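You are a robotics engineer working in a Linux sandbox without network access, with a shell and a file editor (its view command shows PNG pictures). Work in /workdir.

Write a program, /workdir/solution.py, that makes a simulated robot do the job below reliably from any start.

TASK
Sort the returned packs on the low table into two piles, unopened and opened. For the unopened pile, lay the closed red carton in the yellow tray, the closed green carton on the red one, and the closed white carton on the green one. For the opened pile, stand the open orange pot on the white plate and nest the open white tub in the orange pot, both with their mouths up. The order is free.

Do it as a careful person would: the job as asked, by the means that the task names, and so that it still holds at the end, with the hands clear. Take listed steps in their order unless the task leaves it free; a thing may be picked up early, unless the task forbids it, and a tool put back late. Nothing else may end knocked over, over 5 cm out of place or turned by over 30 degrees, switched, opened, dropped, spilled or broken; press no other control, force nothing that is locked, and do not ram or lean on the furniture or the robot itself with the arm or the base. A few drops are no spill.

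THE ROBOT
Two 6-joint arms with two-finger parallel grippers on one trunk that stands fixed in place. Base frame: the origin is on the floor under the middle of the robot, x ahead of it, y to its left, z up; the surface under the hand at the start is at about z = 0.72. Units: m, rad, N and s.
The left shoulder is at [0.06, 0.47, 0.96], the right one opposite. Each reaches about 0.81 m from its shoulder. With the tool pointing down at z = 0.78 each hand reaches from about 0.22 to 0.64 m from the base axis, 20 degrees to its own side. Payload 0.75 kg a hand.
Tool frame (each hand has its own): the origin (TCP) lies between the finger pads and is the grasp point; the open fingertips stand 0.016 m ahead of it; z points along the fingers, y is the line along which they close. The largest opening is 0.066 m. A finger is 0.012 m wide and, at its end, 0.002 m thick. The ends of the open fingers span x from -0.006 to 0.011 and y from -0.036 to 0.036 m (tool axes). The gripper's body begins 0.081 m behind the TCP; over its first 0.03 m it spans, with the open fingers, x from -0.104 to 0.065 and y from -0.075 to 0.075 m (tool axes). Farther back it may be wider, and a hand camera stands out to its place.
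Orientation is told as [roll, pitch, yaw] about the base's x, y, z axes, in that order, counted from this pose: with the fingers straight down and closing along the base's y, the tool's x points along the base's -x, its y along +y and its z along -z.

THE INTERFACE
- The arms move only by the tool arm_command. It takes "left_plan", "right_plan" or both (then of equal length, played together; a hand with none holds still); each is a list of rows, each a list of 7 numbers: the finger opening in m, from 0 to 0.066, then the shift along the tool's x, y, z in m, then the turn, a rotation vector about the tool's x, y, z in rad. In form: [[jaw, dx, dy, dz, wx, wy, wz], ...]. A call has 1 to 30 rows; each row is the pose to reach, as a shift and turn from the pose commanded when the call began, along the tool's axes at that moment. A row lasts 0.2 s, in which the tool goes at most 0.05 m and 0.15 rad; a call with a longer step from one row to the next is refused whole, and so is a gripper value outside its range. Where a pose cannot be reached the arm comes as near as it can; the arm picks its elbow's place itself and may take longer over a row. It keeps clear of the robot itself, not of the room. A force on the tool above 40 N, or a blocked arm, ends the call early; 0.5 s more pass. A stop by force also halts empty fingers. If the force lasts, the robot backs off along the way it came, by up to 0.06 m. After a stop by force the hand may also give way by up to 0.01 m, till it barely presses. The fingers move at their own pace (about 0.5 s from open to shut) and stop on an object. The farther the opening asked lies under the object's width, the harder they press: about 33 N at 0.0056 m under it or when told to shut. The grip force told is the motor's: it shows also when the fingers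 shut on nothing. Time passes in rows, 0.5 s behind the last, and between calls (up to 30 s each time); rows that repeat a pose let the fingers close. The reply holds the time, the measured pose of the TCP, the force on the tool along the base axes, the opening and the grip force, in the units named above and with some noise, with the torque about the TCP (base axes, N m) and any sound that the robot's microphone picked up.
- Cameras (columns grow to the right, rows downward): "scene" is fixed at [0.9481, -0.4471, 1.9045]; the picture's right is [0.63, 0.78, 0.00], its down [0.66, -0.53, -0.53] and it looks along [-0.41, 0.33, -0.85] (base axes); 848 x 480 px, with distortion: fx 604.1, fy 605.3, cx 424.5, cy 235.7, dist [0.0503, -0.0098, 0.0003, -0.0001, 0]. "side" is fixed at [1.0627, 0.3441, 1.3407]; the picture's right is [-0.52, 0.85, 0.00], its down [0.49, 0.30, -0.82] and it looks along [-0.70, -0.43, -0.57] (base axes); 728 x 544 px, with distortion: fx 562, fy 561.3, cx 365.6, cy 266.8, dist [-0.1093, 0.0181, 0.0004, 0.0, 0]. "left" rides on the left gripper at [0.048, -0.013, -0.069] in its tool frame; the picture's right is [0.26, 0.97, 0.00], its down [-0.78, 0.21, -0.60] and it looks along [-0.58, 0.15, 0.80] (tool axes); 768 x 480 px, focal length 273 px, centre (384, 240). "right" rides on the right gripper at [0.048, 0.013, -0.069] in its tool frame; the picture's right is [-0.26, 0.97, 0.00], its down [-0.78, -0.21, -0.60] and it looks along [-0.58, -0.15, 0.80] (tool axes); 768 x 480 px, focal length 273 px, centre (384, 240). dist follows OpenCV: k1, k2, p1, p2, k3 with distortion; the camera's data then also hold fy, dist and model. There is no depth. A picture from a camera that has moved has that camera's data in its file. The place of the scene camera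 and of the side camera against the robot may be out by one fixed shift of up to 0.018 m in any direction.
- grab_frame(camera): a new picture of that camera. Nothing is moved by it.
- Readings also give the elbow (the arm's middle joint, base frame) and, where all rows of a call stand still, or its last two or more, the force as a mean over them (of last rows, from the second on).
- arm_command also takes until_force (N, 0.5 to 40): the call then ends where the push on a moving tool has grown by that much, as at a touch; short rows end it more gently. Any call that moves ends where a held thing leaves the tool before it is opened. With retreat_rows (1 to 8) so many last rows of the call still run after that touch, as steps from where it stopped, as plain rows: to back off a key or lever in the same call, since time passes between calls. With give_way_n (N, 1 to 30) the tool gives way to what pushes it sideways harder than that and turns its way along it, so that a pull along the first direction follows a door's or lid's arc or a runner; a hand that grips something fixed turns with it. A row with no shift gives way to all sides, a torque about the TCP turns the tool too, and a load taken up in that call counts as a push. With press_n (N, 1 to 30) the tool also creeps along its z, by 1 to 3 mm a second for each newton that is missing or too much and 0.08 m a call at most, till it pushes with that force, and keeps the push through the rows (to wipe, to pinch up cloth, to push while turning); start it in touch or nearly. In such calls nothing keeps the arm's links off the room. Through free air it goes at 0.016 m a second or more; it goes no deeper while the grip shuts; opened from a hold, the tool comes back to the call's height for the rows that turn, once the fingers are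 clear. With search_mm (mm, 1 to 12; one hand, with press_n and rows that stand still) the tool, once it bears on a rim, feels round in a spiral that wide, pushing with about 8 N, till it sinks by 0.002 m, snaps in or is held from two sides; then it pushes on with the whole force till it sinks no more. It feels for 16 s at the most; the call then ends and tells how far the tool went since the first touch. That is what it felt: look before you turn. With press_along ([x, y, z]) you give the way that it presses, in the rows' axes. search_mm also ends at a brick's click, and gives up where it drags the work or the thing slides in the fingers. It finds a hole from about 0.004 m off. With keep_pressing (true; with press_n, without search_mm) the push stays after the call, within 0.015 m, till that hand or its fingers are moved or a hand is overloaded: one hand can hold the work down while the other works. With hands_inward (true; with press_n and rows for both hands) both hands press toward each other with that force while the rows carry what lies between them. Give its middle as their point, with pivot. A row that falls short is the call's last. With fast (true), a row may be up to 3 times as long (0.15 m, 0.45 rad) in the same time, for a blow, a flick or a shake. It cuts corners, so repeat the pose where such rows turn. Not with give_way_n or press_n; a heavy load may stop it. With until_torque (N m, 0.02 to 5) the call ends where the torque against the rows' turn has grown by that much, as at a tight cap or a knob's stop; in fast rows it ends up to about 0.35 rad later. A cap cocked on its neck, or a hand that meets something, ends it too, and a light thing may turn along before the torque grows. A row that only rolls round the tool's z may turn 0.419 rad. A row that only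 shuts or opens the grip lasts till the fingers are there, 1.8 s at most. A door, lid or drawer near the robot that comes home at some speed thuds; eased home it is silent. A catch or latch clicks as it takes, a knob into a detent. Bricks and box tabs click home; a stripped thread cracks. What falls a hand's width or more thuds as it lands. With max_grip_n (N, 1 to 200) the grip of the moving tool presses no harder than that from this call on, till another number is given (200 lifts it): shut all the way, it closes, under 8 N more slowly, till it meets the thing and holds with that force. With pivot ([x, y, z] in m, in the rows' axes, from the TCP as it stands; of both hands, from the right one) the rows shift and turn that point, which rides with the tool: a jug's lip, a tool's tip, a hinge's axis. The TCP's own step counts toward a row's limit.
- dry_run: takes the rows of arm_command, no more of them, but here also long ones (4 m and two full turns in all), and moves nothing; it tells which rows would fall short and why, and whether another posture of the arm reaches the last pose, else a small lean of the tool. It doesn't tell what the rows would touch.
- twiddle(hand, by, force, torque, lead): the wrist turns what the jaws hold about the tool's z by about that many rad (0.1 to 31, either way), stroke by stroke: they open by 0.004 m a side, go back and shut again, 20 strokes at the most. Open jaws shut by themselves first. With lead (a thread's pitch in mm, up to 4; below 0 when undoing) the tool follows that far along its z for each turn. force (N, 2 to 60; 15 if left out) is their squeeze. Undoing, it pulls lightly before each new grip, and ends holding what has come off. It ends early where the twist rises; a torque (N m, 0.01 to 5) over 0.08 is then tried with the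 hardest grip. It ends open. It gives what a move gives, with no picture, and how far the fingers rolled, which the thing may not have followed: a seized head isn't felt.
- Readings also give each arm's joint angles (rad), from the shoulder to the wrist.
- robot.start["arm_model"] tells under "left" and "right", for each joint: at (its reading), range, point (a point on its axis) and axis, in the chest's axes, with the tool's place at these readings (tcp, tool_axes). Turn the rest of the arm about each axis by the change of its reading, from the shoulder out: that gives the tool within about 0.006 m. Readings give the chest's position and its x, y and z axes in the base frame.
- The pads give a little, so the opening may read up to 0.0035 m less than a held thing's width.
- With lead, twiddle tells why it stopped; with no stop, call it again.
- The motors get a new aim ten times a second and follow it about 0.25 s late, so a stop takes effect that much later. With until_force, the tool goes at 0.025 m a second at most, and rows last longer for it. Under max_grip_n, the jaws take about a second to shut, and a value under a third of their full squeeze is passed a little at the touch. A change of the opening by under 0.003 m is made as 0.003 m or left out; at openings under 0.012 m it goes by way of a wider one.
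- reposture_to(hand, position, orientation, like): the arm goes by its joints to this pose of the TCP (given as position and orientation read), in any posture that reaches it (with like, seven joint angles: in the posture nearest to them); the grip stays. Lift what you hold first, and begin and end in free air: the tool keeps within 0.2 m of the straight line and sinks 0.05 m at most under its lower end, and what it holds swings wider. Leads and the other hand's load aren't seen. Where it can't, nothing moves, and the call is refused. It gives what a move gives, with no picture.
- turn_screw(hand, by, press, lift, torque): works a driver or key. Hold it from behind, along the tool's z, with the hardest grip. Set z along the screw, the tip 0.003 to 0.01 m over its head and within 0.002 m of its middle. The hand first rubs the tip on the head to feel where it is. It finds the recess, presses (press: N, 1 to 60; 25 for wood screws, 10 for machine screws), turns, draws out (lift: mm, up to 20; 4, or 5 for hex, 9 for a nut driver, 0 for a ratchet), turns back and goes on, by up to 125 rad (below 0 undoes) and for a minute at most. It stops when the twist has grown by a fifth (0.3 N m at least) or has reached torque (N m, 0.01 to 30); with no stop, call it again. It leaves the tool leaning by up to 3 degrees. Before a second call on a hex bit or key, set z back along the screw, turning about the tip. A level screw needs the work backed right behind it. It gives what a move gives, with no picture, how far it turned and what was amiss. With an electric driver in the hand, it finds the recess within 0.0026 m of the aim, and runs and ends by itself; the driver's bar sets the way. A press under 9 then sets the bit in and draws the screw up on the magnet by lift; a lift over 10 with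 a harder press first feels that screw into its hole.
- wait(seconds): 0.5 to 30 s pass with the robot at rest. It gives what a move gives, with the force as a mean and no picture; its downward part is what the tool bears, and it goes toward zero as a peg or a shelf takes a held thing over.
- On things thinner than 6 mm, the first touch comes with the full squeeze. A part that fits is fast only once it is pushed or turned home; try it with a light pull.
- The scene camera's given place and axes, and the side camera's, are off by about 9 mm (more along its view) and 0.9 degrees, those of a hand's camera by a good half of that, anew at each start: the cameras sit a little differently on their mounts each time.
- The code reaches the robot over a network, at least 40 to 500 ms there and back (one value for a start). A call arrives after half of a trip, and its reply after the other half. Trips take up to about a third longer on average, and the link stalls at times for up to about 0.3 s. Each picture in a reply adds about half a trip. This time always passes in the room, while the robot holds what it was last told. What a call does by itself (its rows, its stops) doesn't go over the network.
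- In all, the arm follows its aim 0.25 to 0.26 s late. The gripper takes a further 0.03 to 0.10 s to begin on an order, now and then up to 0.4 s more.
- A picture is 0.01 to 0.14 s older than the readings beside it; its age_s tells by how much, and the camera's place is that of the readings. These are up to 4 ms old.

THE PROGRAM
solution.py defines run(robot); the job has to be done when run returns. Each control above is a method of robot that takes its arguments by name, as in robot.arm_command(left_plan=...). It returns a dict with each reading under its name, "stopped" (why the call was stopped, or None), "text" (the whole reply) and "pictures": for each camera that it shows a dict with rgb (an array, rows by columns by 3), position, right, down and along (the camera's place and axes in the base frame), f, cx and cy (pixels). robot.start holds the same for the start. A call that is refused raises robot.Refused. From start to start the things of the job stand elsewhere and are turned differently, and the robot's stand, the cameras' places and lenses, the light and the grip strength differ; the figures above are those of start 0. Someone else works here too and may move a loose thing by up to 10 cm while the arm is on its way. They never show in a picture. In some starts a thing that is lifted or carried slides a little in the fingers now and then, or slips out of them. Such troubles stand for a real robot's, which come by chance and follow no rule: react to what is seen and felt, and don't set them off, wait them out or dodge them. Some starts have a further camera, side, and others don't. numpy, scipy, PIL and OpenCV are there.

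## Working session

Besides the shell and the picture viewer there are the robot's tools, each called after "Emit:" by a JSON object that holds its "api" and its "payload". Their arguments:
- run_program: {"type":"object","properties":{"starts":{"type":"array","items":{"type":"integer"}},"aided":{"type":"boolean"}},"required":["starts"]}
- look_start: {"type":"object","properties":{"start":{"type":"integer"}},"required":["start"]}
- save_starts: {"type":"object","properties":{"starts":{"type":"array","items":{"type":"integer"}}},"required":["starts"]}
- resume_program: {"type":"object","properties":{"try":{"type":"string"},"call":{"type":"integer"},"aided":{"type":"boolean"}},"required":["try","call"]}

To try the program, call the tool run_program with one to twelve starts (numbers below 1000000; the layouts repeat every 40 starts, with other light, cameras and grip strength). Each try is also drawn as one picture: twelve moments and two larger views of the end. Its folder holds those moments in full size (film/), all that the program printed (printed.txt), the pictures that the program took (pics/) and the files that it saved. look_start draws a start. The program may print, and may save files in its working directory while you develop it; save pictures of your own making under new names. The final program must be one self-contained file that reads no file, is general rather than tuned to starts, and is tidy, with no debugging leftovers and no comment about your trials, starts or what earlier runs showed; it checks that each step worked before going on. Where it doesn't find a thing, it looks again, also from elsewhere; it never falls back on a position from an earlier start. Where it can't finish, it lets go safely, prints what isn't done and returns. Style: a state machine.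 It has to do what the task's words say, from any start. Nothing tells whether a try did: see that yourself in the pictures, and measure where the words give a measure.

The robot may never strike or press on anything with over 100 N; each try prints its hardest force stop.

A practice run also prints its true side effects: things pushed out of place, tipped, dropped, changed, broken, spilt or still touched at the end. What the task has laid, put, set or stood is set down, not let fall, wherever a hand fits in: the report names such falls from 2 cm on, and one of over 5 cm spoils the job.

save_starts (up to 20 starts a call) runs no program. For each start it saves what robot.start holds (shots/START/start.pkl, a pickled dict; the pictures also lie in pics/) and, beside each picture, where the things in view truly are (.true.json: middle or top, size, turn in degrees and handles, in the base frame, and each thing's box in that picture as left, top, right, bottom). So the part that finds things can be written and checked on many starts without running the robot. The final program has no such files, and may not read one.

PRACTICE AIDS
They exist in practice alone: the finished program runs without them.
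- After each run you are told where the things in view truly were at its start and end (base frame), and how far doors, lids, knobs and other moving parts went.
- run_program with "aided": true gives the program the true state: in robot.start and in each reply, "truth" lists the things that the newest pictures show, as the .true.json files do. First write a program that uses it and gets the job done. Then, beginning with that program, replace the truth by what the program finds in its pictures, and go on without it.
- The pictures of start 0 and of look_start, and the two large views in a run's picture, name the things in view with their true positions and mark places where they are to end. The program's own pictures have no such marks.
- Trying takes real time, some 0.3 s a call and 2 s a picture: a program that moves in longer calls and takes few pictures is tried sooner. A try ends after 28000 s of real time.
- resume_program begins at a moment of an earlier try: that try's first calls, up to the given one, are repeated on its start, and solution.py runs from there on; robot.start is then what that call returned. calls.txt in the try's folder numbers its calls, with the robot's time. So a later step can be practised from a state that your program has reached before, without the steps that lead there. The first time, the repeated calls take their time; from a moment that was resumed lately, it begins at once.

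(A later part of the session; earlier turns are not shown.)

```bash
cd /workdir/dev; cat parts/7_plan.py; cat parts/9_debug.py
```

```text
# ---------------------------------------------------------------------------------------------
# Planning: where to grip, where to set down, and the ways in between
# ---------------------------------------------------------------------------------------------

BEAM = Thing("beam", Box(0.4, 1.4, 0.83), upright(-0.022, 0.0, 0.0))
GRIP_DEPTH = {"red": 0.012, "green": 0.016, "white": 0.020, "pot": 0.021, "tub": 0.008}
HOVER = 0.085
SLANTS = (0.0, 0.45, -0.45, 0.9)
LIFT = 0.02
SHORT_OF_FLOOR = 0.012
DROP_IN = {None: 0.024, "plate": 0.032, "pot": 0.073, "tray": 0.058, "red": 0.028, "green": 0.022}
TURNS = np.array([upright(0, 0, 0, yaw) for yaw in np.arange(24) * np.pi / 12])


def backed(poses, distance, slant=0.0):
    """Tool poses drawn back along the fingers, or at a slant toward the hand's camera."""
    return poses @ make_pose(distance * np.array([np.sin(slant), 0.0, -np.cos(slant)]))


def lifted(poses, height):
    return make_pose((0.0, 0.0, height)) @ poses


def levelled(pose):
    return upright(*pose[:3, 3], yaw_of(pose))


def thickness(shape):
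    """What lies between the fingers: a cup's wall or a carton's width."""
    return WALL if shape.is_round else shape.width


def release_gap(shape):
    return min(JAW_OPEN, thickness(shape) + (0.014 if shape.is_round else 0.009))


def load_balls(held):
    """Small balls over the held thing, in the tool's axes."""
    rings = [held.shape.foot, held.shape.top]
    if not held.shape.is_round:
        rings += [(ring + np.roll(ring, 1, 0)) / 2 for ring in rings]
    points = apply(held.pose, np.concatenate(rings))
    return np.c_[points, np.full(len(points), 0.001)]


def grips(thing):
    """The tool's poses in the thing's axes, and their prices."""
    shape = thing.shape
    z = shape.height - min(GRIP_DEPTH[thing.name], shape.height / 2)
    if shape.is_round:
        flare = (shape.radius - shape.foot_radius) / shape.height
        middle = shape.foot_radius + flare * z - WALL / 2
        places = [(make_pose((0.0, side * middle, z), turn([-side * flare, 0.0, 0.0])), 0.0) for side in (-1, 1)]
    else:
        places = [(make_pose((share * shape.length, 0.0, z)), 14 * share ** 2)
                  for share in (0, -0.17, 0.17, -0.34, 0.34)]
    found = [(place @ make_pose(rotation=turn([0.0, lean, 0.0]) @ TOOL_DOWN) @ make_pose(-GRIP_POINT),
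              aside + 1.5 * lean ** 2)
             for (place, aside), lean in itertools.product(places, np.radians(range(-45, 46, 5)))]
    return map(np.array, zip(*found))


def swivelled(poses, rotations):
    """Tool poses turned about their grip points."""
    result = poses.copy()
    result[..., :3, :3] = rotations @ poses[..., :3, :3]
    result[..., :3, 3] += (poses[..., :3, :3] - result[..., :3, :3]) @ GRIP_POINT
    return result


def stances(thing):
    """Ways to vary a grip: turns of the thing into itself, rolls and yaws of the tool, and prices.

    A carton keeps its roll in the fingers, but its yaw goes as they close.
    """
    if thing.shape.is_round:
        return TURNS, *np.zeros((3, len(TURNS)))
    skews = [(roll, 0.0) for roll in (0, -0.12, 0.12, -0.24, 0.24)]
    skews += itertools.product((-0.2, 0.0, 0.2), (-0.3, 0.3))
    return map(np.array, zip(*[(spin, roll, yaw, 4 * abs(roll) + 16 * roll ** 2 + 8 * abs(yaw))
                               for spin in TURNS[::12] for roll, yaw in skews]))


def openings(shape):
    """Finger openings for the approach, and their prices."""
    spare = (0.026, 0.016) if shape.is_round else (0.022, 0.010)
    return [(min(JAW_OPEN, thickness(shape) + extra), price) for extra, price in zip(spare, (0.0, 0.4))]


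def seats(thing, base):
    """The poses that a thing may take on or in its base, and their prices."""
    local = lifted(TURNS, base.shape.seat)
    prices = (0.0 if thing.shape.is_round else 0.4) * np.abs(local[:, 1, 0])
    if base.name == "tray":
        places = (qmc.Halton(4, scramble=False).random(1500) - 0.5) * [0.11, 0.06, 2 * np.pi, 1]
        local = np.r_[local, [upright(x, y, base.shape.seat + SHORT_OF_FLOOR * (k > 0), yaw) for x, y, yaw, k in places]]
        local = local[base.shape.outside(apply(local, thing.shape.foot)).max(1) < -0.014]
        prices = (10 * np.linalg.norm(local[:, :2, 3], axis=1) + 0.4 * np.abs(local[:, 0, 0] * local[:, 1, 0])
                  + 2.0 * (local[:, 2, 3] > base.shape.seat))
    return levelled(base.pose) @ local, prices


@dataclass
class Take:
    """A way to take a thing.  stance is the tool's pose in the thing's axes as the fingers close,
    and grip is that pose once they hold it."""
    price: float
    arm: Arm
    name: str
    stance: np.ndarray
    grip: np.ndarray
    jaw: float
    slant: float


@dataclass
class Move:
    """Taking a thing and giving it the pose seat, on its base or, with none, on the table."""
    price: float
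    take: Take
    base: str
    seat: np.ndarray


class Planner:
    def __init__(self, room):
        self.room = room
        self.random = np.random.default_rng(0)
        self.disregarded = None

    def obstacles(self):
        return self.room.standing(but=(self.disregarded,)) + self.room.drill + [BEAM]

    def clearance(self, arm, poses, gap, touched=(), load=None):
        """How much room the arm has at each pose.  Fingers and load may meet the touched things."""
        centres, radii = arm.balls(poses, gap, load)
        meeting = np.arange(len(radii)) < 2 * len(FINGER_BALLS) + (0 if load is None else len(load))
        room = (centres[..., 2] - TABLE_Z - radii) * (1 + 4 * meeting if touched else 1)
        low, high = centres.min(0) - radii[:, None] - 0.04, centres.max(0) + radii[:, None] + 0.04
        for thing in self.obstacles():
            hull = apply(thing.pose, thing.shape.hull)
            near = ((low < hull.max(0)) & (high > hull.min(0))).all(1) & ~(meeting & (thing.name in touched))
            pad = radii[near] + (0.004 if thing.name == "drill" else 0.0)
            room[:, near] = np.minimum(room[:, near], thing.distance(centres[:, near]) - pad)
        if load is not None:
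            room[:, :len(load)] *= 1.4
        return room.min(1)

    def effort(self, arm, stations, gap, touched):
        """The price of each of some short motions, given as arrays of poses along them."""
        strain, room = np.zeros(len(stations[0])), np.ones(len(stations[0]))
        for poses in stations:
            strain[strain < 1] = np.maximum(strain[strain < 1], arm.strain(poses[strain < 1]))
        for poses in stations:
            possible = (strain < 1) & (room > 0)
            if possible.any():
                room[possible] = np.minimum(room[possible], self.clearance(arm, poses[possible], gap, touched))
        twist = arm.kinematics.solve(stations[0])[0][:, [3, 5]]
        prices = 1.6 * strain ** 4 + 4 * ramp(room, 0.028, 0.0) ** 3 + twist ** 2 @ [0.08, 0.04]
        return np.where((strain < 1) & (room > 0.001), prices, np.inf)

    def picking(self, arm, name, tools, jaw, slant=0.0):
        way = [backed(tools, distance, slant) for distance in (HOVER, 0.055, 0.028)]
        prices = self.effort(arm, [tools, lifted(tools, LIFT)] + way, jaw, (name,))
        rise = 0.058 if SHAPES[name].is_round else 0.04
        return np.where(way[0][:, 2, 3] - tools[:, 2, 3] > rise, prices + abs(slant), np.inf)

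    def placing(self, arm, thing, base, tools):
        touched = (thing.name,) if base in (None, "tray") else (thing.name, base)
        way = [backed(tools, 0.035), backed(tools, HOVER), lifted(tools, DROP_IN[base])]
        return self.effort(arm, [tools] + way, release_gap(thing.shape), touched)

    def vacant(self, thing, poses, but, margin):
        """Which of the poses the thing can be lowered into without meeting another."""
        outline = load_balls(thing.at(np.eye(4)))[:, :3]
        points = np.r_[outline, outline * [0.5, 0.5, 1], outline + [0, 0, 0.12]]
        points = apply(poses, points)
        free = np.ones(len(poses), bool)
        for other in self.obstacles():
            if other.name not in but:
                free &= other.distance(points).min(1) > margin
        return free

    def free_seats(self, thing, base):
        poses, prices = seats(thing, self.room.things[base])
        pile = next(pile for pile in PILES if base in pile)
        keep = np.isfinite(prices) & self.vacant(thing, poses, pile[:pile.index(base) + 2], 0.005)
        return poses[keep], prices[keep]

    def free_spots(self, thing, margin=0.035):
        """Poses on the open table, among the places where things are known to have stood."""
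        border = cv2.convexHull(np.array(self.room.ground, np.float32))
        tray = self.room.things.get("tray")
        places = [upright(x, y, TABLE_Z) for x, y in grid(*WORKSPACE, 0.04)
                  if cv2.pointPolygonTest(border, (x, y), True) > thing.shape.radius / 2]
        poses = (np.array(places)[:, None] @ TURNS[::2]).reshape(-1, 4, 4)
        if tray:
            poses = poses[tray.shape.outside(apply(inverse(tray.pose), poses[:, :3, 3])) > 0]
        return poses[self.vacant(thing, poses, (thing.name,), margin)]

    def takes(self, name):
        """The best way for each hand to get each grip on the thing, the cheapest first."""
        thing = self.room.things[name]
        if any(self.room.rests_on(other.name, name) for other in self.room.standing(but=(self.disregarded,))):
            return []
        (tools, prices), (turns, rolls, yaws, extras) = grips(thing), stances(thing)
        holds = swivelled(turns @ tools[:, None], about(0, rolls))
        holds[..., 2, 3] += 0.01 * np.abs(rolls)
        local = swivelled(holds, about(2, yaws))
        poses = (levelled(thing.pose) @ local).reshape(-1, 4, 4)
        needed = thickness(thing.shape) + 0.009 + 0.03 * np.abs(yaws)
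        ways, found = list(itertools.product(openings(thing.shape), SLANTS)), []
        for arm in self.room.arms.values():
            totals = np.array([self.picking(arm, name, poses, jaw, slant).reshape(len(tools), -1)
                               + np.where(jaw > needed, narrow + extras, np.inf) for (jaw, narrow), slant in ways])
            for k in np.flatnonzero(np.isfinite(totals).any((0, 2))):
                way, j = np.unravel_index(totals[:, k].argmin(), totals[:, k].shape)
                (jaw, _), slant = ways[way]
                found.append(Take(totals[way, k, j] + prices[k], arm, name, local[k, j], holds[k, j], jaw, slant))
        return sorted(found, key=lambda take: take.price)

    def moves(self, name, base, poses, prices):
        """The ways to bring a thing to one of the poses, the best first."""
        thing, found = self.room.things[name], []
        for take in self.takes(name) if len(poses) else ():
            if len(found) > 8 and take.price + prices.min() > sorted(move.price for move in found)[8]:
                break
            totals = take.price + prices + self.placing(take.arm, thing, base, poses @ take.grip)
            if np.isfinite(totals.min()):
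                found.append(Move(totals.min(), take, base, poses[totals.argmin()]))
        return sorted(found, key=lambda move: move.price)

    def direct(self, name, base):
        return self.moves(name, base, *self.free_seats(self.room.things[name], base))

    def relays(self, name, base):
        """The ways to set a thing on the table where a hand can take it on to its base."""
        thing = self.room.things[name]
        spots, (poses, prices) = self.free_spots(thing), self.free_seats(thing, base)
        if not len(spots) or not len(poses):
            return []
        onward, jaw = np.full(len(spots), np.inf), openings(thing.shape)[0][0]
        for arm in self.room.arms.values():
            ends = [(price + (prices + self.placing(arm, thing, base, poses @ tool)).min(), tool)
                    for tool, price in zip(*grips(thing))]
            for rest, tool in sorted(ends, key=lambda end: end[0])[:5]:
                if np.isfinite(rest):
                    onward = np.minimum(onward, rest + self.picking(arm, name, spots @ tool, jaw))
        best = np.argsort(onward)[:min(200, np.isfinite(onward).sum())]
        both_ways = np.r_[spots[best], spots[best] @ TURNS[12]]
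        return self.moves(name, None, both_ways, np.tile(onward[best], 2) + 1.0)

    def clearings(self, name, base):
        """The ways to move aside a thing that keeps another from being taken or set down."""
        found = []
        for other in self.room.standing(but=("tray", "plate", name, base)):
            self.disregarded = other.name
            helps = self.direct(name, base) or self.relays(name, base)
            self.disregarded = None
            if helps:
                spots = self.free_spots(other)
                near = np.linalg.norm(spots[:, :2, 3] - self.room.things[name].pose[:2, 3], axis=1)
                found += self.moves(other.name, None, spots, helps[0].price + 1.0 + 3 * ramp(near, 0.22, 0.1))
        return sorted(found, key=lambda move: move.price)

    def options(self, name, base):
        """The moves that bring a thing onto its base or nearer to that end, the best first."""
        found = self.direct(name, base)
        for fallback, good_enough in ((self.relays, 3.5), (self.clearings, 4.5)):
            if not found or found[0].price > good_enough:
                found = sorted(found + fallback(name, base), key=lambda move: move.price)
        return found

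    def routable(self, move):
        take = move.take
        thing = self.room.things[take.name]
        tool = levelled(thing.pose) @ take.stance
        if not self.route(take.arm, take.arm.pose, backed(tool, HOVER, take.slant), take.jaw):
            return False
        self.disregarded = take.name
        way = self.route(take.arm, lifted(tool, LIFT), lifted(move.seat @ take.grip, DROP_IN[move.base]),
                         thickness(thing.shape), load_balls(thing.at(inverse(take.grip))))
        self.disregarded = None
        return way is not None

    def seat_for_held(self, base):
        """The best pose for the held thing on its base or, with none, on the table; or None."""
        arm, held = self.room.holder, self.room.held
        if base:
            poses, prices = self.free_seats(held, base)
        else:
            poses = self.free_spots(held, 0.02)
            prices = 4 * np.linalg.norm(poses[:, :2, 3] - arm.pose[:2, 3], axis=1)
        if not len(poses):
            return None
        totals = prices + self.placing(arm, held, base, poses @ inverse(held.pose))
        return poses[totals.argmin()] if np.isfinite(totals.min()) else None

    def way_out(self, arm, name):
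        """The end of the freest straight way on which the open fingers can leave a thing."""
        def price(slant):
            poses = line(arm.pose, backed(arm.pose, HOVER, slant), 6)
            tight = ramp(self.clearance(arm, poses, arm.gap, (name,)), 0.02, -0.01)
            flat = ramp(poses[-1, 2, 3] - arm.pose[2, 3], 0.055, 0.03)
            return (tight ** 2).sum() + 0.3 * abs(slant) + flat + 2 * ramp(arm.strain(poses).max(), 0.95, 1.1)

        return backed(arm.pose, HOVER, min(SLANTS, key=price))

    def resting_pose(self, arm):
        """A pose high by the shoulder that looks over the table and hides little of it."""
        places = grid(*WORKSPACE * [1, 0.6], 0.06)
        places, side = np.c_[places, np.full(len(places), TABLE_Z)], SIDE[arm.hand]
        choices = []
        for bearing, price in ((-0.3, 0.0), (-0.8, 0.05), (0.25, 0.05)):
            place = arm.kinematics.shoulder + [0.29 * np.cos(bearing), 0.29 * side * np.sin(bearing), 0.16]
            heading = np.arctan2(-place[1], 0.52 - place[0])
            pose = make_pose(place, turn([0.0, 0.0, heading]) @ turn([0.0, -0.35, 0.0]) @ TOOL_DOWN)
            centres, radii = arm.balls(pose[None], JAW_OPEN)
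            hidden = [behind(np.c_[centres[0], radii], places, camera[:3, 3]).mean()
                      for camera in self.room.cameras.values()]
            choices.append((price + np.mean(hidden), pose))
        return min(choices, key=lambda choice: choice[0])[1]

    def route(self, arm, start, goal, gap, load=None):
        """Poses between which the arm can go straight, from start to goal, or None."""
        other = next(each for each in self.room.arms.values() if each is not arm).bulk

        def room_at(poses):
            centres, radii = arm.balls(poses, gap, load)
            between = np.linalg.norm(centres[:, :, None] - other[:, :3], axis=-1) - other[:, 3] - radii[:, None]
            return np.minimum(self.clearance(arm, poses, gap, load=load), between.min((1, 2)))

        ends = np.array([start, goal])
        end_room, end_strain = room_at(ends), arm.strain(ends)

        def passable(poses):
            gone = np.linalg.norm(poses[:, None, :3, 3] - ends[:, :3, 3], axis=-1)
            needed = np.minimum(wide, (end_room - 0.003 + widening * gone).min(1))
            limit = np.maximum(easy, (end_strain + 0.05 - 0.6 * gone).max(1))
            return (arm.strain(poses) < limit) & (room_at(poses) > needed)

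        low = None if load is None else start[2, 3] - apply(start, load[:, :3])[:, 2].min() + TABLE_Z + LIFT
        for wide, widening, easy, count, weight in ((0.022, 0.15, 0.7, 70, 12), (0.022, 0.15, 0.95, 70, 12),
                                                    (0.018, 0.10, 0.95, 100, 3), (0.013, 0.05, 1.0, 400, 0),
                                                    (0.004, 0.0, 1.0, 400, 0)):
            levels = (low, goal[2, 3] + 0.006) if low and weight else ()
            vias = self.vias(start, goal, count, levels)
            nodes = np.r_[ends, vias[passable(vias)][:130]]
            tolls = weight * np.abs(nodes[:, 2, 3] - low) if low else np.zeros(len(nodes))
            path = shortest_path(nodes, tolls, lambda a, b: passable(
                line(a, b, steps_between(a, b, 0.012, 0.08))).all())
            if path:
                return path
        return None

    def vias(self, start, goal, count, levels):
        """Poses through which a way might lead, also at some given heights; all lean as an end does."""
        poses = [raised(end, height) for end in (start, goal) for height in (0.02, 0.045, 0.07, 0.1, 0.14, 0.2)]
        poses += [backed(end, distance, slant) for end in (start, goal) for distance in (0.04, 0.08)
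                  for slant in SLANTS]
        for _ in range(count):
            share = self.random.uniform()
            x, y, z = (1 - share) * start[:3, 3] + share * goal[:3, 3] + self.random.normal(0, [0.07, 0.07, 0])
            spin = turn([0.0, 0.0, self.random.normal(0, 0.9)])
            axes = spin @ (start if self.random.uniform() > share else goal)[:3, :3]
            poses += [make_pose((x, y, height), axes) for height in (z + 0.3 * self.random.uniform() ** 2, *levels)]
        return np.array(poses)


def shortest_path(nodes, tolls, passable):
    """The cheapest passable way from the first node to the second; the tolls make steps dearer."""
    places, axes = nodes[:, :3, 3], nodes[:, :3, :3].reshape(-1, 9)
    costs = (np.linalg.norm(places[:, None] - places, axis=-1) + 0.02
             + 0.04 * np.linalg.norm(axes[:, None] - axes, axis=-1)) * (1 + tolls[:, None] + tolls)
    checked = set()
    for _ in range(250):
        before = dijkstra(costs, indices=0, return_predecessors=True)[1]
        path = [1]
        while path[-1] > 0:
            path.append(before[path[-1]])
        if path[-1] < 0:
            return None
        for a, b in set(zip(path, path[1:])) - checked:
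            if not passable(nodes[a], nodes[b]):
                costs[a, b] = costs[b, a] = 0
                break
            checked.add((a, b))
        else:
            return [nodes[k] for k in path[-2::-1]]
    return None




# ======================= debug hooks =======================
import os, time, pickle, traceback
np.set_printoptions(precision=1, suppress=True, linewidth=200)
_N = {'staples box': 'red', 'panel pins box': 'green', 'bandage box': 'white', 'screw pot': 'pot', 'screw tub': 'tub', 'side plate': 'plate', 'tees tray': 'tray', 'screw gun': 'gun'}
_D = dict(n=0, calls=0, truth={}, clock=0, t0=time.time(), moves=[], raw=[])
def _log(*a):
    with open('log.txt', 'a') as f: print(f"[{_D['calls']:3d} {_D['clock']:.0f}s]", *a, file=f)
def _md(d): return np.r_[d[:3] * 1e3, np.degrees(d[3:])]
class _Robot:
    def __init__(s, r): s.r, s.start, s.Refused = r, r.start, r.Refused
    def __getattr__(s, k):
        def call(**kw):
            rep = getattr(s.r, k)(**kw); _D['calls'] += 1; _D['clock'] = rep.get('clock', _D['clock']); _D['last'] = rep
            if k == 'grab_frame':
                _D['truth'] = {_N[t['name']]: t for t in rep.get('truth', []) if t['name'] in _N and 'centre' in t}
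            if rep.get('stopped') or 'heard' in rep.get('text', '') or 'sound' in rep.get('text', ''): _log('REPLY', [l for l in rep['text'].split('\n') if 'ft_force' in l or 'heard' in l or 'sound' in l or '_position' in l])
            return rep
        return call
def _wrap(cls, name, after):
    old = getattr(cls, name)
    def new(self, *a, **k):
        r = old(self, *a, **k); after(self, r, *a, **k); return r
    setattr(cls, name, new)
def _after_match(m, seen, camera, view, starts=()):
    _D['n'] += 1; things = m.placed(); out = []
    for t in things:
        if t.name not in seen: continue
        s = f"{t.name[:3]}{'*' if m.held and m.held.name == t.name else ''} {seen[t.name][0]:.2f}/{seen[t.name][1]:.1f}"
        tr = _D['truth'].get(t.name)
        if tr and 'centre' in tr: s += str(((apply(t.pose, [0, 0, t.shape.height / 2]) - tr['centre']) * 1e3).round().astype(int)).replace(' ', ',').replace(',,', ',').replace('[,', '[')
        out.append(s)
    _log(f"  #{_D['n']} {camera}:", ' '.join(out))
    im = (255 * (view.rgb[:, :, ::-1] / 255) ** 0.8).astype(np.uint8).copy()
    for t in things:
        o = outline_of(view, t, things + m.drill)
        for u, kd in zip(o.pixels, o.kinds): cv2.circle(im, tuple((u * 16).astype(int)), 20, [(255, 0, 255), (255, 255, 0), (255, 0, 0)][kd], -1, cv2.LINE_AA, 4)
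    cv2.putText(im, f"#{_D['n']} {_D.get('state')} {camera}", (5, 20), 0, 0.7, (0, 255, 255), 2)
    cv2.imwrite(f"dbg_{_D['n']:03d}.jpg", im, [1, 80])
_wrap(Map, 'match', _after_match)
def _after_send(arm, r, aims, jaw):
    _D['moves'].append((_D['calls'], _D.get('state'), arm.hand, len(aims), arm.aim.copy(), arm.reading.copy(), arm.pose, arm.gap, _D['last'].get(arm.hand + '_ft_force'), _D['last'].get(arm.hand + '_finger_force')))
_wrap(Arm, 'send', _after_send)
_wrap(Arm, 'settle', lambda arm, r, *a, **k: _log('  settle off %.1f' % (1e3 * np.linalg.norm(difference(a[0], arm.pose)[:3]))))
_wrap(Arm, 'rise_to', lambda arm, r, pose, *a, **k: _log('  via', pose[:3, 3] * 1e3, 'off', _md(difference(arm.pose, pose))[:3]) if _D['job'].room.held else 0)
_wrap(Arm, 'feel_to', lambda arm, r, pose, *a, **k: _log(f'  feel short {r * 1e3:.1f} left', _md(difference(pose, arm.pose))))
_wrap(Arm, 'set_jaw', lambda arm, r, jaw, *a: _log(f'  jaw {jaw:.3f} gap {arm.gap:.4f}'))
_wrap(Map, 'refit_held', lambda m, r: _log(f'  held {r:.2f} gap {m.holder.gap:.4f} vs plan', _md(difference(inverse(m.held.pose), _D['job'].move.take.grip)), 'tilt %.1f' % np.degrees(tilt_of(m.holder.pose @ m.held.pose))))
_wrap(Map, 'find_drill', lambda m, r, v: _log('  drill', None if m.drill_pose is None else (m.drill_pose[:2, 3] * 1e3, round(np.degrees(yaw_of(m.drill_pose))))))
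_wrap(Map, 'lose', lambda m, r, n: _log('  LOSE', n))
_wrap(Map, 'find', lambda m, r, n, v: _log('  find', n, r and (round(float(r[0]), 2), r[1].pose[:3, 3] * 1e3, r[1].shape.height)))
def _state(name):
    old = getattr(Job, name)
    def new(self):
        _D['state'] = name; _D['job'] = self
        _log(name.upper(), f"(real {time.time() - _D['t0']:.0f})", *([] if not self.arm else ['err', _md(difference(self.arm.pose, self.arm.reading))]))
        try: r = old(self)
        except Exception as e:
            _log('TROUBLE', repr(e)); raise
        if name == 'choose' and self.move:
            k = self.move.take
            _log(f"  MOVE {k.name}->{self.move.base} {k.arm.hand} lean {np.degrees(np.arccos(-k.grip[2, 2])):.0f} skew {np.degrees(np.linalg.norm(difference(k.stance, k.grip)[3:]) + abs(k.grip[2, 1]) * (k.name not in 'pot tub')):.0f} at", apply(k.grip, GRIP_POINT) * 1e3, f"jaw {k.jaw:.3f} slant {k.slant} price {k.price:.1f}/{self.move.price:.1f}")
        return r
    setattr(Job, name, new)
for _s in State:
    if _s is not State.DONE: _state(_s.name.lower())
def run(robot):
    try: Job(_Robot(robot)).run()
    except Exception:
        _log(traceback.format_exc()); print(traceback.format_exc()[-600:])
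    pickle.dump(_D['moves'], open('moves.pkl', 'wb'))
```

```bash
cd /workdir/runs; for s in 28 37 34; do echo "== $s"; cat 010_start$s/printed.txt | head -12; grep -n -B6 -A4 "REPLY" 010_start$s/log.txt | cut -c1-230 | head -60; done
```

```text
== 28
SET_DOWN: the left arm stopped: stopped in row 2 (left hand): the force on the tool passed its limit at 40 N (the readings are from after the stop); the commanded pose is now the measured one
Both piles stand.
178-[225 385s] ALIGN (real 800) err [-2.8  3.4 -2.3  1.8  1.6 -1.3]
179-[226 385s]   #70 left: tra 0.84/0.3[-4,2,0] pla 0.99/0.2[-3,3,-1] pot 0.99/0.2[-2,2,0] red 0.91/0.2[-4,2,-1] gre* 0.84/0.7[-2,0,0]
180-[226 385s]   held 0.84 gap 0.0490 vs plan [ 0.4  0.8  0.7 -1.  -0.7 -0.7] tilt 0.5
181-[227 385s]   #71 left: tra 0.84/0.3[-4,2,0] pla 0.99/0.2[-3,3,-1] pot 0.99/0.2[-2,2,0] red 0.93/0.2[-4,1,-1] gre* 0.84/0.7[-2,0,-1]
182-[228 385s]   #72 scene: tra 0.81/0.8[-4,2,0] pla 0.99/0.6[-3,4,-1] whi 0.88/1.0[-3,1,0] pot 0.92/0.3[-3,2,0] tub 0.90/0.4[-2,3,0] red 0.83/0.8[-4,1,-1] gre* 0.61/0.7[-3,0,-1]
183-[228 385s] SET_DOWN (real 810) err [-2.   5.  -3.2  1.9  1.7 -1.4]
184:[230 392s] REPLY ['left_position: [0.6195, 0.0756, 0.8065]', 'left_ft_force: [2.6, -2.1, -0.2]', 'right_position: [0.3341, -0.3862, 1.1294]', 'right_ft_force: [-0.2, -0.7, -0.9]']
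185-[230 392s] TROUBLE Trouble('the left arm stopped: stopped in row 2 (left hand): the force on the tool passed its limit at 40 N (the readings are from after the stop); the commanded pose is now the measured one')
186-[230 392s] RECOVER (real 816) err [-2.   5.1 -3.2  1.9  1.7 -1.4]
187-[232 393s]   #73 scene: tra 0.83/0.8[-4,2,0] pla 0.99/0.6[-2,4,-1] whi 0.88/1.0[-3,1,0] pot 0.93/0.3[-4,2,0] tub 0.90/0.3[-2,3,0] red 0.85/0.8[-4,1,-1] gre* 0.59/0.7[-2,-1,0]
188-[233 393s]   #74 side: tra 0.75/0.9[-4,2,0] pla 0.99/1.0[-2,3,-1] whi 0.97/0.2[-3,1,0] pot 0.71/1.0[-4,2,0] tub 0.82/0.7[-2,3,0] red 0.76/0.6[-4,1,-1] gre* 0.51/0.7[-3,0,-1]
== 37
SET_DOWN: the left arm stopped: stopped in row 3 (left hand): the force on the tool passed its limit at 40 N (the readings are from after the stop); the commanded pose is now the measured one
CARRY: the left arm stopped: stopped in row 3 (left hand): the force on the tool passed its limit at 40 N (the readings are from after the stop); the commanded pose is now the measured one
APPROACH: the green carton isn't where it was
Both piles stand.
178-[224 298s] ALIGN (real 665) err [ 0.3 -6.9  5.6 -2.1 -3.2  0.5]
179-[225 298s]   #70 left: tra 0.03/0.3[4,2,0] gre* 0.86/0.7[0,,1,-10]
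180-[225 298s]   held 0.86 gap 0.0490 vs plan [-1.5  0.1 -0.5  0.1 -0.4 -0. ] tilt 0.3
181-[226 298s]   #71 left: tra 0.99/0.3[5,2,0] gre* 0.86/0.7[6,0,-1]
182-[227 298s]   #72 scene: tra 0.78/0.6[5,2,0] pla 0.99/1.0[1,4,0] whi 0.88/1.0[4,3,1] pot 0.81/0.8[2,2,1] tub 0.57/0.7[1,4,0] red 0.65/0.4[4,2,-1] gre* 0.94/0.3[5,0,-1]
183-[227 298s] SET_DOWN (real 674) err [-2.  -4.8  5.  -1.7 -3.3  0.5]
184:[228 302s] REPLY ['left_position: [0.6631, 0.2039, 0.8012]', 'left_ft_force: [15.9, -8.0, 1.1]', 'right_position: [0.3348, -0.3951, 1.1315]', 'right_ft_force: [0.8, 0.2, -0.3]']
185-[228 302s] TROUBLE Trouble('the left arm stopped: stopped in row 3 (left hand): the force on the tool passed its limit at 40 N (the readings are from after the stop); the commanded pose is now the measured one')
186-[228 302s] RECOVER (real 678) err [-1.9 -4.8  5.  -1.7 -3.3  0.5]
187-[230 303s]   #73 scene: tra 0.81/0.6[5,2,0] pla 0.99/1.0[1,4,0] whi 0.88/1.0[5,3,1] pot 0.80/0.9[2,2,1] tub 0.60/0.7[1,5,0] red 0.82/0.5[4,2,-1] gre* 0.95/0.3[4,0,0]
188-[231 303s]   #74 side: tra 0.81/0.9[5,2,0] pla 0.96/1.0[1,4,0] whi 0.90/0.7[5,3,1] pot 0.69/1.0[1,3,1] tub 0.91/0.8[2,3,0] red 0.76/0.8[3,2,0] gre* 0.66/0.8[4,1,1]
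189-[232 303s]   #75 left: tra 0.99/0.2[6,2,0] red 0.96/0.2[4,1,-1] gre* 0.84/0.7[4,1,-1]
190-[233 303s]   #76 right: tra 0.73/0.9[5,3,0] pla 0.94/0.8[1,3,0] whi 0.91/1.0[4,3,1] pot 0.83/0.8[2,3,1] tub 0.81/0.6[1,3,0] red 0.61/0.7[4,1,0] gre* 0.62/0.7[4,0,-1]
191-[233 303s] CARRY (real 693) err [-1.9 -4.5  5.  -1.8 -3.2  0.4]
192-[234 303s]   #77 left: tra 0.99/0.2[5,2,0] red 0.97/0.2[4,1,-1] gre* 0.84/0.7[4,0,-1]
193:[235 308s] REPLY ['left_position: [0.6507, 0.2072, 0.7989]', 'left_ft_force: [-29.4, 13.2, -0.3]', 'right_position: [0.3348, -0.3951, 1.1315]', 'right_ft_force: [0.9, 0.1, 0.0]']
194-[235 308s] TROUBLE Trouble('the left arm stopped: stopped in row 3 (left hand): the force on the tool passed its limit at 40 N (the readings are from after the stop); the commanded pose is now the measured one')
195-[235 308s] RECOVER (real 699) err [-1.8 -4.5  4.9 -1.8 -3.1  0.4]
196-[236 308s]   #78 scene: tra 0.84/0.6[5,3,0] pla 0.99/1.0[1,4,0] whi 0.89/1.0[4,2,1] pot 0.81/0.8[1,2,1] tub 0.57/0.7[1,4,0] red 0.89/0.5[3,1,0] gre* 0.92/0.3[4,1,-1]
197-[237 308s]   #79 side: tra 0.82/0.9[5,2,0] pla 0.97/1.0[1,4,0] whi 0.92/0.5[4,2,1] pot 0.71/1.0[1,3,1] tub 0.91/0.8[1,3,0] red 0.74/0.8[3,1,-1] gre* 0.74/0.8[4,2,0]
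== 34
RELEASE: the right arm stopped: stopped in row 2 (right hand): the force on the tool passed its limit at 40 N (the readings are from after the stop); the commanded pose is now the measured one
CARRY: the left arm stopped: stopped in row 5 (left hand): the held thing left the tool; the commanded pose is now the measured one
Both piles stand.
56-[ 55 79s]   held 0.94 gap 0.0034 vs plan [ 1.5  0.6  0.5 -4.2  6.  -1.7] tilt 0.3
57-[ 56 79s]   #23 right: pla 0.71/0.2[0,1,0] whi 0.74/0.5[-1,2,0] pot* 0.93/0.6[0,0,2]
58-[ 56 79s] SET_DOWN (real 196) err [-1.6  2.4 -2.9 -4.3 -1.5  3.7]
59-[ 69 96s]   feel short 4.5 left [-2.7 -1.4 -4.5 -0.5  0.5 -0.2]
60-[ 69 96s] RELEASE (real 225) err [-1.6  2.4 -2.9 -4.3 -1.5  3.9]
61-[ 70 98s]   jaw 0.016 gap 0.0163
62:[ 71 99s] REPLY ['left_position: [0.3367, 0.384, 1.1235]', 'left_ft_force: [3.9, 1.1, 4.6]', 'right_position: [0.5933, -0.0931, 0.787]', 'right_ft_force: [-26.3, -17.6, 0.8]']
63-[ 71 99s] TROUBLE Trouble('the right arm stopped: stopped in row 2 (right hand): the force on the tool passed its limit at 40 N (the readings are from after the stop); the commanded pose is now the measured one')
64-[ 71 99s] RECOVER (real 229) err [-1.6  2.4 -2.9 -4.3 -1.5  3.9]
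65-[ 72 101s] REVIEW (real 232) err [-1.6  2.3 -2.9 -4.3 -1.5  3.9]
66-[ 74 107s]   jaw 0.066 gap 0.0660
--
160-[203 304s]   #59 left: tra 0.75/0.1[0,0,0] whi 0.99/0.1[0,0,0] red* 0.94/0.8[1,2,-1]
161-[203 304s]   held 0.94 gap 0.0442 vs plan [ 0.  -0.5  0.2  0.   0.7 -0.5] tilt 0.8
162-[203 304s] CARRY (real 638) err [1.6 7.8 0.  0.8 0.2 2.4]
163-[204 304s]   #60 left: tra 0.66/0.1[0,0,0] whi 0.99/0.1[0,0,0] red* 0.94/0.8[1,3,-1]
164-[205 304s]   #61 scene: tra 0.87/1.0[0,0,0] gre 0.85/1.0[0,1,-1] pla 0.92/1.0[0,1,0] whi 0.87/1.0[0,1,0] pot 0.79/0.9[-1,1,2] tub 0.72/0.7[1,0,1] red* 0.77/0.9[-1,3,-1]
165-[206 310s]   via [418.  165.3 767.4] off [-3.4  0.7 -0.5]
166:[207 312s] REPLY ['left_position: [0.4855, 0.1545, 0.8007]', 'left_ft_force: [-2.0, 3.0, 0.5]', 'right_position: [0.3333, -0.3945, 1.1326]', 'right_ft_force: [0.5, -0.2, -0.4]']
167-[207 312s] TROUBLE Trouble('the left arm stopped: stopped in row 5 (left hand): the held thing left the tool; the commanded pose is now the measured one')
168-[207 312s] RECOVER (real 652) err [2.5 8.  0.  0.7 0.5 2.6]
169-[207 312s]   LOSE red
170-[208 314s]   jaw 0.066 gap 0.0660
```

```bash
cd /workdir/dev; cat mv.py; export OMP_NUM_THREADS=1 OPENBLAS_NUM_THREADS=1; python mv.py 010_start28 215 240; python mv.py 010_start37 212 245;  python mv.py 010_start34 56 75; cat parts/4_kin.py
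```

```text
from dbg import *
run,lo,hi=sys.argv[1],int(sys.argv[2]),int(sys.argv[3])
M=pickle.load(open(glob.glob(f'/workdir/runs/{run}*')[0]+'/moves.pkl','rb')); st,_=load(0); K={h:Kinematics(h,st) for h in HANDS}; last={}
np.set_printoptions(precision=0,suppress=True,linewidth=220,formatter={'float':lambda v:f'{v:4.0f}'})
for n,state,h,rows,aim,rd,pose,gap,F,ff in M:
    qa,qr=K[h].joints(aim),K[h].joints(rd)
    if lo<=n<=hi and h in last:
        print(n,state[:4],h[0],f'{rows:2d}','dcmd',(qa-last[h][0])*1e3,'dread',(qr-last[h][1])*1e3,'lead',(qa-qr)*1e3,'xyz',(aim-rd)[:3,3]*1e3,f'z{rd[2,3]*1e3:.1f}',np.array(F))
    last[h]=qa,qr
216 gras l  3 dcmd [   0    0    0    0    0    0] dread [  -0    3   -6   -1    1    1] lead [  -2   14   -8    5    1   -8] xyz [  -1    0   -6] z750.8 [   0    4    7]
217 lift l  3 dcmd [   0  -86   18   32   35  -38] dread [  -1  -34    8   36   25  -43] lead [  -1  -37    3    1   12   -2] xyz [   1   -4   18] z764.1 [   9  -10  -12]
218 lift l  2 dcmd [   1  -12   -1  -12    5    9] dread [  -1  -12    1   -1   18    1] lead [   0  -36    1  -10   -1    6] xyz [   4   -6   19] z770.3 [   6   -5  -12]
222 carr l  9 dcmd [  79  111 -342  316 -120 -954] dread [  74   69 -334  307 -122 -950] lead [   5    5   -7   -1    0    2] xyz [   3    1   -0] z823.8 [ -16   15    2]
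223 carr l  7 dcmd [ 162  211 -411   53  226  -28] dread [ 159  210 -407   53  226  -30] lead [   7    6  -11   -1    0    4] xyz [   5    2    1] z819.6 [ -27   19    0]
225 carr l  6 dcmd [  40   46  -82  327  -59 -649] dread [  45   53  -94  317  -54 -647] lead [   2   -1    0    9   -5    1] xyz [   2    1    1] z816.6 [ -29   20    1]
229 set_ l  3 dcmd [ -12  -43   34    3  -36   10] dread [  -6    5   22    3  -26    9] lead [  -4  -49   13    9  -14    3] xyz [   4   -5   30] z807.2 [  31  -22   -9]
231 reco l  2 dcmd [  11   21  -35  -11   41  -16] dread [   6   -8  -23    1   34  -10] lead [   1  -20    0   -3   -7   -3] xyz [   3   -2   14] z818.3 [ -16   11   -6]
239 carr l  2 dcmd [ -13   -4   35   -0  -34   10] dread [ -10    1   36   -3  -38    5] lead [  -3  -26   -0   -1   -4    2] xyz [   2   -4   18] z807.2 [  26  -17   -6]
240 carr l  2 dcmd [   1  -11  -20    8   11   -0] dread [  -0   -2  -13    5    8    6] lead [  -2  -35   -8    2   -1   -4] xyz [   5   -5   27] z812.7 [   3   -2   -8]
212 gras l  2 dcmd [   6   14  -14  -13    3   11] dread [   3   12  -13   -8    3   -0] lead [   2   15  -11  -16    2   14] xyz [   1   -1   -5] z755.1 [ -13    8    5]
213 gras l  2 dcmd [  -1   15  -12   -2  -10    8] dread [   0   12  -12    1   -3   -1] lead [   1   17  -11  -19   -5   23] xyz [   1   -2   -6] z752.2 [ -12    9    6]
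214 gras l  3 dcmd [  -1   17  -10   -3   -4    9] dread [   1   22  -17   -2    3   13] lead [  -0   12   -4  -20  -13   19] xyz [   0   -2   -4] z745.3 [ -11    8    6]
216 gras l  3 dcmd [   0    0    0    0    0    0] dread [  -1    1   -3  -10   -7   10] lead [   0   11   -1  -10   -5    9] xyz [  -1    0   -5] z746.2 [ -10    8    6]
217 lift l  3 dcmd [  -0  -85   16   15   47  -16] dread [   2  -36    3    2   47   -0] lead [  -2  -38   11    3   -5   -7] xyz [   3   -3   17] z761.2 [  13  -10  -13]
221 carr l  7 dcmd [  39   39 -236  415  293 -869] dread [  33   -3 -218  418  287 -877] lead [   5    4   -7    0    2    2] xyz [   3    2   -0] z815.9 [ -16   11    0]
222 carr l  4 dcmd [  67   95 -182  -78   60  162] dread [  67   86 -168  -74   57  157] lead [   5   13  -20   -4    5    6] xyz [   4    1   -1] z816.0 [ -19   12   -0]
224 carr l  6 dcmd [ 116  335 -648 -134  285  283] dread [ 118  357 -693 -138  301  288] lead [   3  -10   25    0  -11    1] xyz [  -1    2   -2] z812.5 [  -3    0    2]
229 reco l  3 dcmd [  -2   27  -25    1   10    2] dread [  -0    0   26    1   -9   -2] lead [   0   18  -26    1    8    6] xyz [   2   -0   -3] z803.4 [  -4    0    3]
240 carr l  2 dcmd [  -7 -154  197    3  -58  -17] dread [  -3  -89  168    5  -46   -9] lead [  -3  -47    3   -1   -4   -2] xyz [   5   -5   30] z804.0 [  29  -12   -8]
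241 carr l  2 dcmd [  -5  -27   21    6  -14   -9] dread [  -4  -28   16    8  -15   -9] lead [  -4  -46    8   -3   -3   -3] xyz [   3   -5   27] z817.5 [  34  -16   -6]
242 carr l  8 dcmd [-251 -238  504  263 -152 -675] dread [-247 -242  499  262 -158 -668] lead [  -8  -42   13   -2    3   -9] xyz [  -2   -4   20] z813.3 [  18  -14  -10]
244 carr l  4 dcmd [  -4  102   34   41  -88  -55] dread [  -9   60   34   46  -76  -63] lead [  -3   -0   14   -7   -9   -1] xyz [  -4   -0   -4] z773.7 [  -0   -1    3]
57 set_ r  2 dcmd [   3  -43   29   -8  -21   11] dread [   4    3   21   -9  -15   16] lead [   1  -51   25   -5  -19    0] xyz [   4    2   25] z802.2 [  18   12   -7]
58 set_ r  2 dcmd [  -1    0  -14   -2   -9   -7] dread [  -0   -4    3   -3  -16   -2] lead [   0  -47    8   -4  -12   -4] xyz [   6    3   28] z804.5 [  15    9   -7]
59 set_ r  3 dcmd [  -1   49   -3    1   -1   -1] dread [   1    3   -3    1   -2   -7] lead [  -1   -0    8   -4  -10    2] xyz [   1   -1   -2] z803.9 [ -28  -19    1]
60 set_ r  4 dcmd [  -1   12   14    1   -6   10] dread [   0   12    5   -0   -4    9] lead [  -2   -0   17   -3  -12    2] xyz [  -1   -3   -5] z794.6 [ -10   -7    4]
61 set_ r  2 dcmd [  -1    5   -1    1   -9   -8] dread [  -1    3    6    2  -14   -3] lead [  -2    2   10   -4   -7   -3] xyz [  -0   -3   -4] z791.4 [   9    6    4]
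62 set_ r  2 dcmd [  -0    7  -18   -1   -2   -2] dread [   0   12  -20   -1    5   -1] lead [  -2   -3   12   -3  -14   -4] xyz [   1   -2   -1] z790.2 [ -30  -20    2]
63 set_ r  3 dcmd [  -0    1   27    0  -14   -1] dread [  -1    0   31   -0  -24   -2] lead [  -1   -3    9   -3   -3   -3] xyz [  -0   -2   -1] z780.6 [  10    7    3]
64 set_ r  2 dcmd [   1    6  -27    1   10    0] dread [  -0    7  -29    0   17   -0] lead [  -0   -3   11   -3  -11   -3] xyz [   0   -1   -1] z785.4 [  10    7    3]
65 set_ r  3 dcmd [   1    6   27    1  -26    0] dread [  -0   -4   33    3  -38   -5] lead [   2    7    5   -5    1    2] xyz [  -2   -1   -6] z779.0 [ -12   -8    5]
66 set_ r  3 dcmd [   2   16  -30   -3   17    9] dread [   1    5  -12   -2   10    5] lead [   3   17  -13   -6    8    7] xyz [  -2    0   -7] z779.1 [ -28  -20    5]
67 set_ r  3 dcmd [   1   11   -6   -0    1    0] dread [   1   12  -24   -4   14    7] lead [   3   16    4   -2   -5   -0] xyz [  -4   -1  -12] z778.9 [ -27  -19    7]
68 set_ r  3 dcmd [  -0   -1   29    8  -19  -11] dread [  -2   -1    5    8  -11  -14] lead [   4   16   28   -2  -12    3] xyz [  -8   -3  -20] z778.6 [   7    3   12]
69 set_ r  3 dcmd [  -6  -19  -20   -0    9   -6] dread [  -0   -0   -0   -0    0    1] lead [  -1   -2    9   -2   -3   -4] xyz [  -0   -2   -1] z778.7 [  20   14    6]
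70 rele r  3 dcmd [   0    0    0    0    0    0] dread [  -0   -1   -4    0   11   -7] lead [  -1   -1   13   -2  -15    3] xyz [   1   -1   -3] z780.1 [ -29  -18    4]
72 reco r  8 dcmd [  -9 -271  219    7   47  -12] dread [ -10 -239  240    5   13  -14] lead [  -0  -33   -8   -1   20    5] xyz [   2    1   23] z847.0 [  26   17   -4]
73 revi r 17 dcmd [-539 -1219  851  250  523 -590] dread [-553 -1250  879  260  521 -601] lead [  13   -2  -37  -11   21   16] xyz [  -0    2   11] z1119.9 [   3    2   -9]
74 revi r  3 dcmd [   0    0    0    0    0    0] dread [  -4    0   -3    3    4   -7] lead [  17   -2  -34  -13   17   22] xyz [  -0    2   10] z1120.9 [   2   -1   -6]
# ---------------------------------------------------------------------------------------------
# The arms' geometry
# ---------------------------------------------------------------------------------------------

TOOL_DOWN = np.diag([-1.0, 1.0, -1.0])


def about(axis, angles):
    """Rotation matrices about the x, y or z axis (0, 1, 2)."""
    i, j = (axis + 1) % 3, (axis + 2) % 3
    matrices = np.tile(np.eye(3), (len(angles), 1, 1))
    matrices[:, i, i] = matrices[:, j, j] = np.cos(angles)
    matrices[:, j, i], matrices[:, i, j] = np.sin(angles), -np.sin(angles)
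    return matrices


class Kinematics:
    """One arm.  Its six joint angles are counted as the right arm's are, for either arm."""

    def __init__(self, hand, start):
        model = start["arm_model"][hand]
        points = np.array(model["point"]) + start["chest position"]
        self.shoulder = points[1]
        self.upper = np.linalg.norm(points[3] - points[1])
        self.fore = np.linalg.norm(points[5] - points[3])
        self.hand = np.linalg.norm(np.array(model["tcp"]) - model["point"][5])
        self.crank = np.arccos((points[3] - points[1])[2] / self.upper) - model["at"][1]
        self.limits = np.array(model["range"])[[0, 1, 3, 4, 5, 6]]

    def solve(self, poses):
        """The joint angles for some tool poses, and how far the wrist is from the shoulder."""
        wrist = poses[:, :3, 3] - self.hand * poses[:, :3, 2] - self.shoulder
        stretch = np.linalg.norm(wrist, axis=1)
        bearing = np.arctan2(wrist[:, 1], wrist[:, 0])
        slope = np.arccos(wrist[:, 2] / stretch)

        def corner(near, far):
            return np.arccos(np.clip((stretch ** 2 + near ** 2 - far ** 2) / (2 * stretch * near), -1, 1))

        lift = slope - corner(self.upper, self.fore) - self.crank
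        fore = slope + corner(self.fore, self.upper)
        rest = (about(2, bearing) @ about(1, fore)).transpose(0, 2, 1) @ poses[:, :3, :3]
        return np.c_[bearing, lift, fore - lift, np.arctan2(rest[:, 1, 2], rest[:, 0, 2]),
                     np.arccos(np.clip(rest[:, 2, 2], -1, 1)),
                     np.arctan2(rest[:, 2, 1], -rest[:, 2, 0])], stretch

    def chain(self, joints):
        """The elbows and the tool poses for some sets of joint angles."""
        base = about(2, joints[:, 0])
        fore = base @ about(1, joints[:, 1] + joints[:, 2])
        elbows = self.shoulder + self.upper * (base @ about(1, joints[:, 1] + self.crank))[:, :, 2]
        poses = np.tile(np.eye(4), (len(joints), 1, 1))
        poses[:, :3, :3] = fore @ about(2, joints[:, 3]) @ about(1, joints[:, 4]) @ about(2, joints[:, 5])
        poses[:, :3, 3] = elbows + self.fore * fore[:, :, 2] + self.hand * poses[:, :3, 2]
        return elbows, poses

    def joints(self, pose):
        return self.solve(pose[None])[0][0]

    def pose(self, joints):
        return self.chain(joints[None])[1][0]

    def overhang(self, joints):
        """How far out from the shoulder's upright axis the wrist is."""
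        return self.upper * np.sin(joints[1] + self.crank) + self.fore * np.sin(joints[1] + joints[2])

    def jacobian(self, joints):
        poses = self.chain(np.r_[joints[None], joints + 1e-4 * np.eye(6)])[1]
        return np.array([difference(pose, poses[0]) for pose in poses[1:]]).T / 1e-4

    def strain(self, joints, stretch):
        """0 for an easy posture, and over 1 for one that the arm can't be trusted to hold."""
        room = np.minimum(joints - self.limits[:, 0], self.limits[:, 1] - joints)
        cramp = (1.25 - room / [0.5, 0.16, 0.5, 0.5, 0.5, 0.5]).max(1)
        return np.max([(stretch - 0.50) / 0.092, (0.26 - stretch) / 0.08, cramp,
                       (0.65 - joints[:, 4]) / 0.42, (np.abs(joints[:, 3]) - 1.3) / 1.0,
                       np.zeros(len(joints))], axis=0)
```

```bash
cd /workdir/dev; export OMP_NUM_THREADS=1 OPENBLAS_NUM_THREADS=1; cat al.py | head -30; for s in 28 33 37; do python al.py 010_start$s "pot tub"; done | cut -c1-220
```

```text
# al.py RUNPREFIX names : relative error (held - base, vs truth) at SET_DOWN
import sys,glob,re,numpy as np
for d in sorted(glob.glob('/workdir/runs/'+sys.argv[1]+'*')):
    E={};S={};out=''
    for l in open(d+'/log.txt'):
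        if 'MOVE' in l: name,base=re.search(r'MOVE (\w+)->(\w+)',l).groups(); name,base=name[:3],base[:3]; lean=re.search(r'lean (\d+)',l).group(1)
        if '#' in l:
            cam=re.search(r'#\d+ (\w+)',l).group(1)
            for n,sup,v in re.findall(r'(\w\w\w)\*? ([\d.]+)/[\d.]+(?:\[([^\]]*)\])?',l):
                if v: E[n]=np.array([int(x) for x in v.split(',') if x])
                S[n,cam[0]]=sup
        if 'SET_DOWN (' in l and base!='Non' and name in sys.argv[2]:
            out+=f" {name}/{lean}:{E[name]-E.get(base,0*E[name])}".replace('[ ','[')+(f"s{S.get((name,'s'))}" if name in 'pot tub' else '')
    print(d.split('/')[-1],re.sub(' +',' ',out))
010_start28  pot/20:[0 -1 1]s0.78 tub/25:[0 -1 2]s0.75
010_start33  pot/30:[3 -3 -8]s0.38 tub/30:[0 -2 0]s0.77
010_start37  pot/25:[0 -4 3]s0.77 tub/30:[0 0 2]s0.87
```

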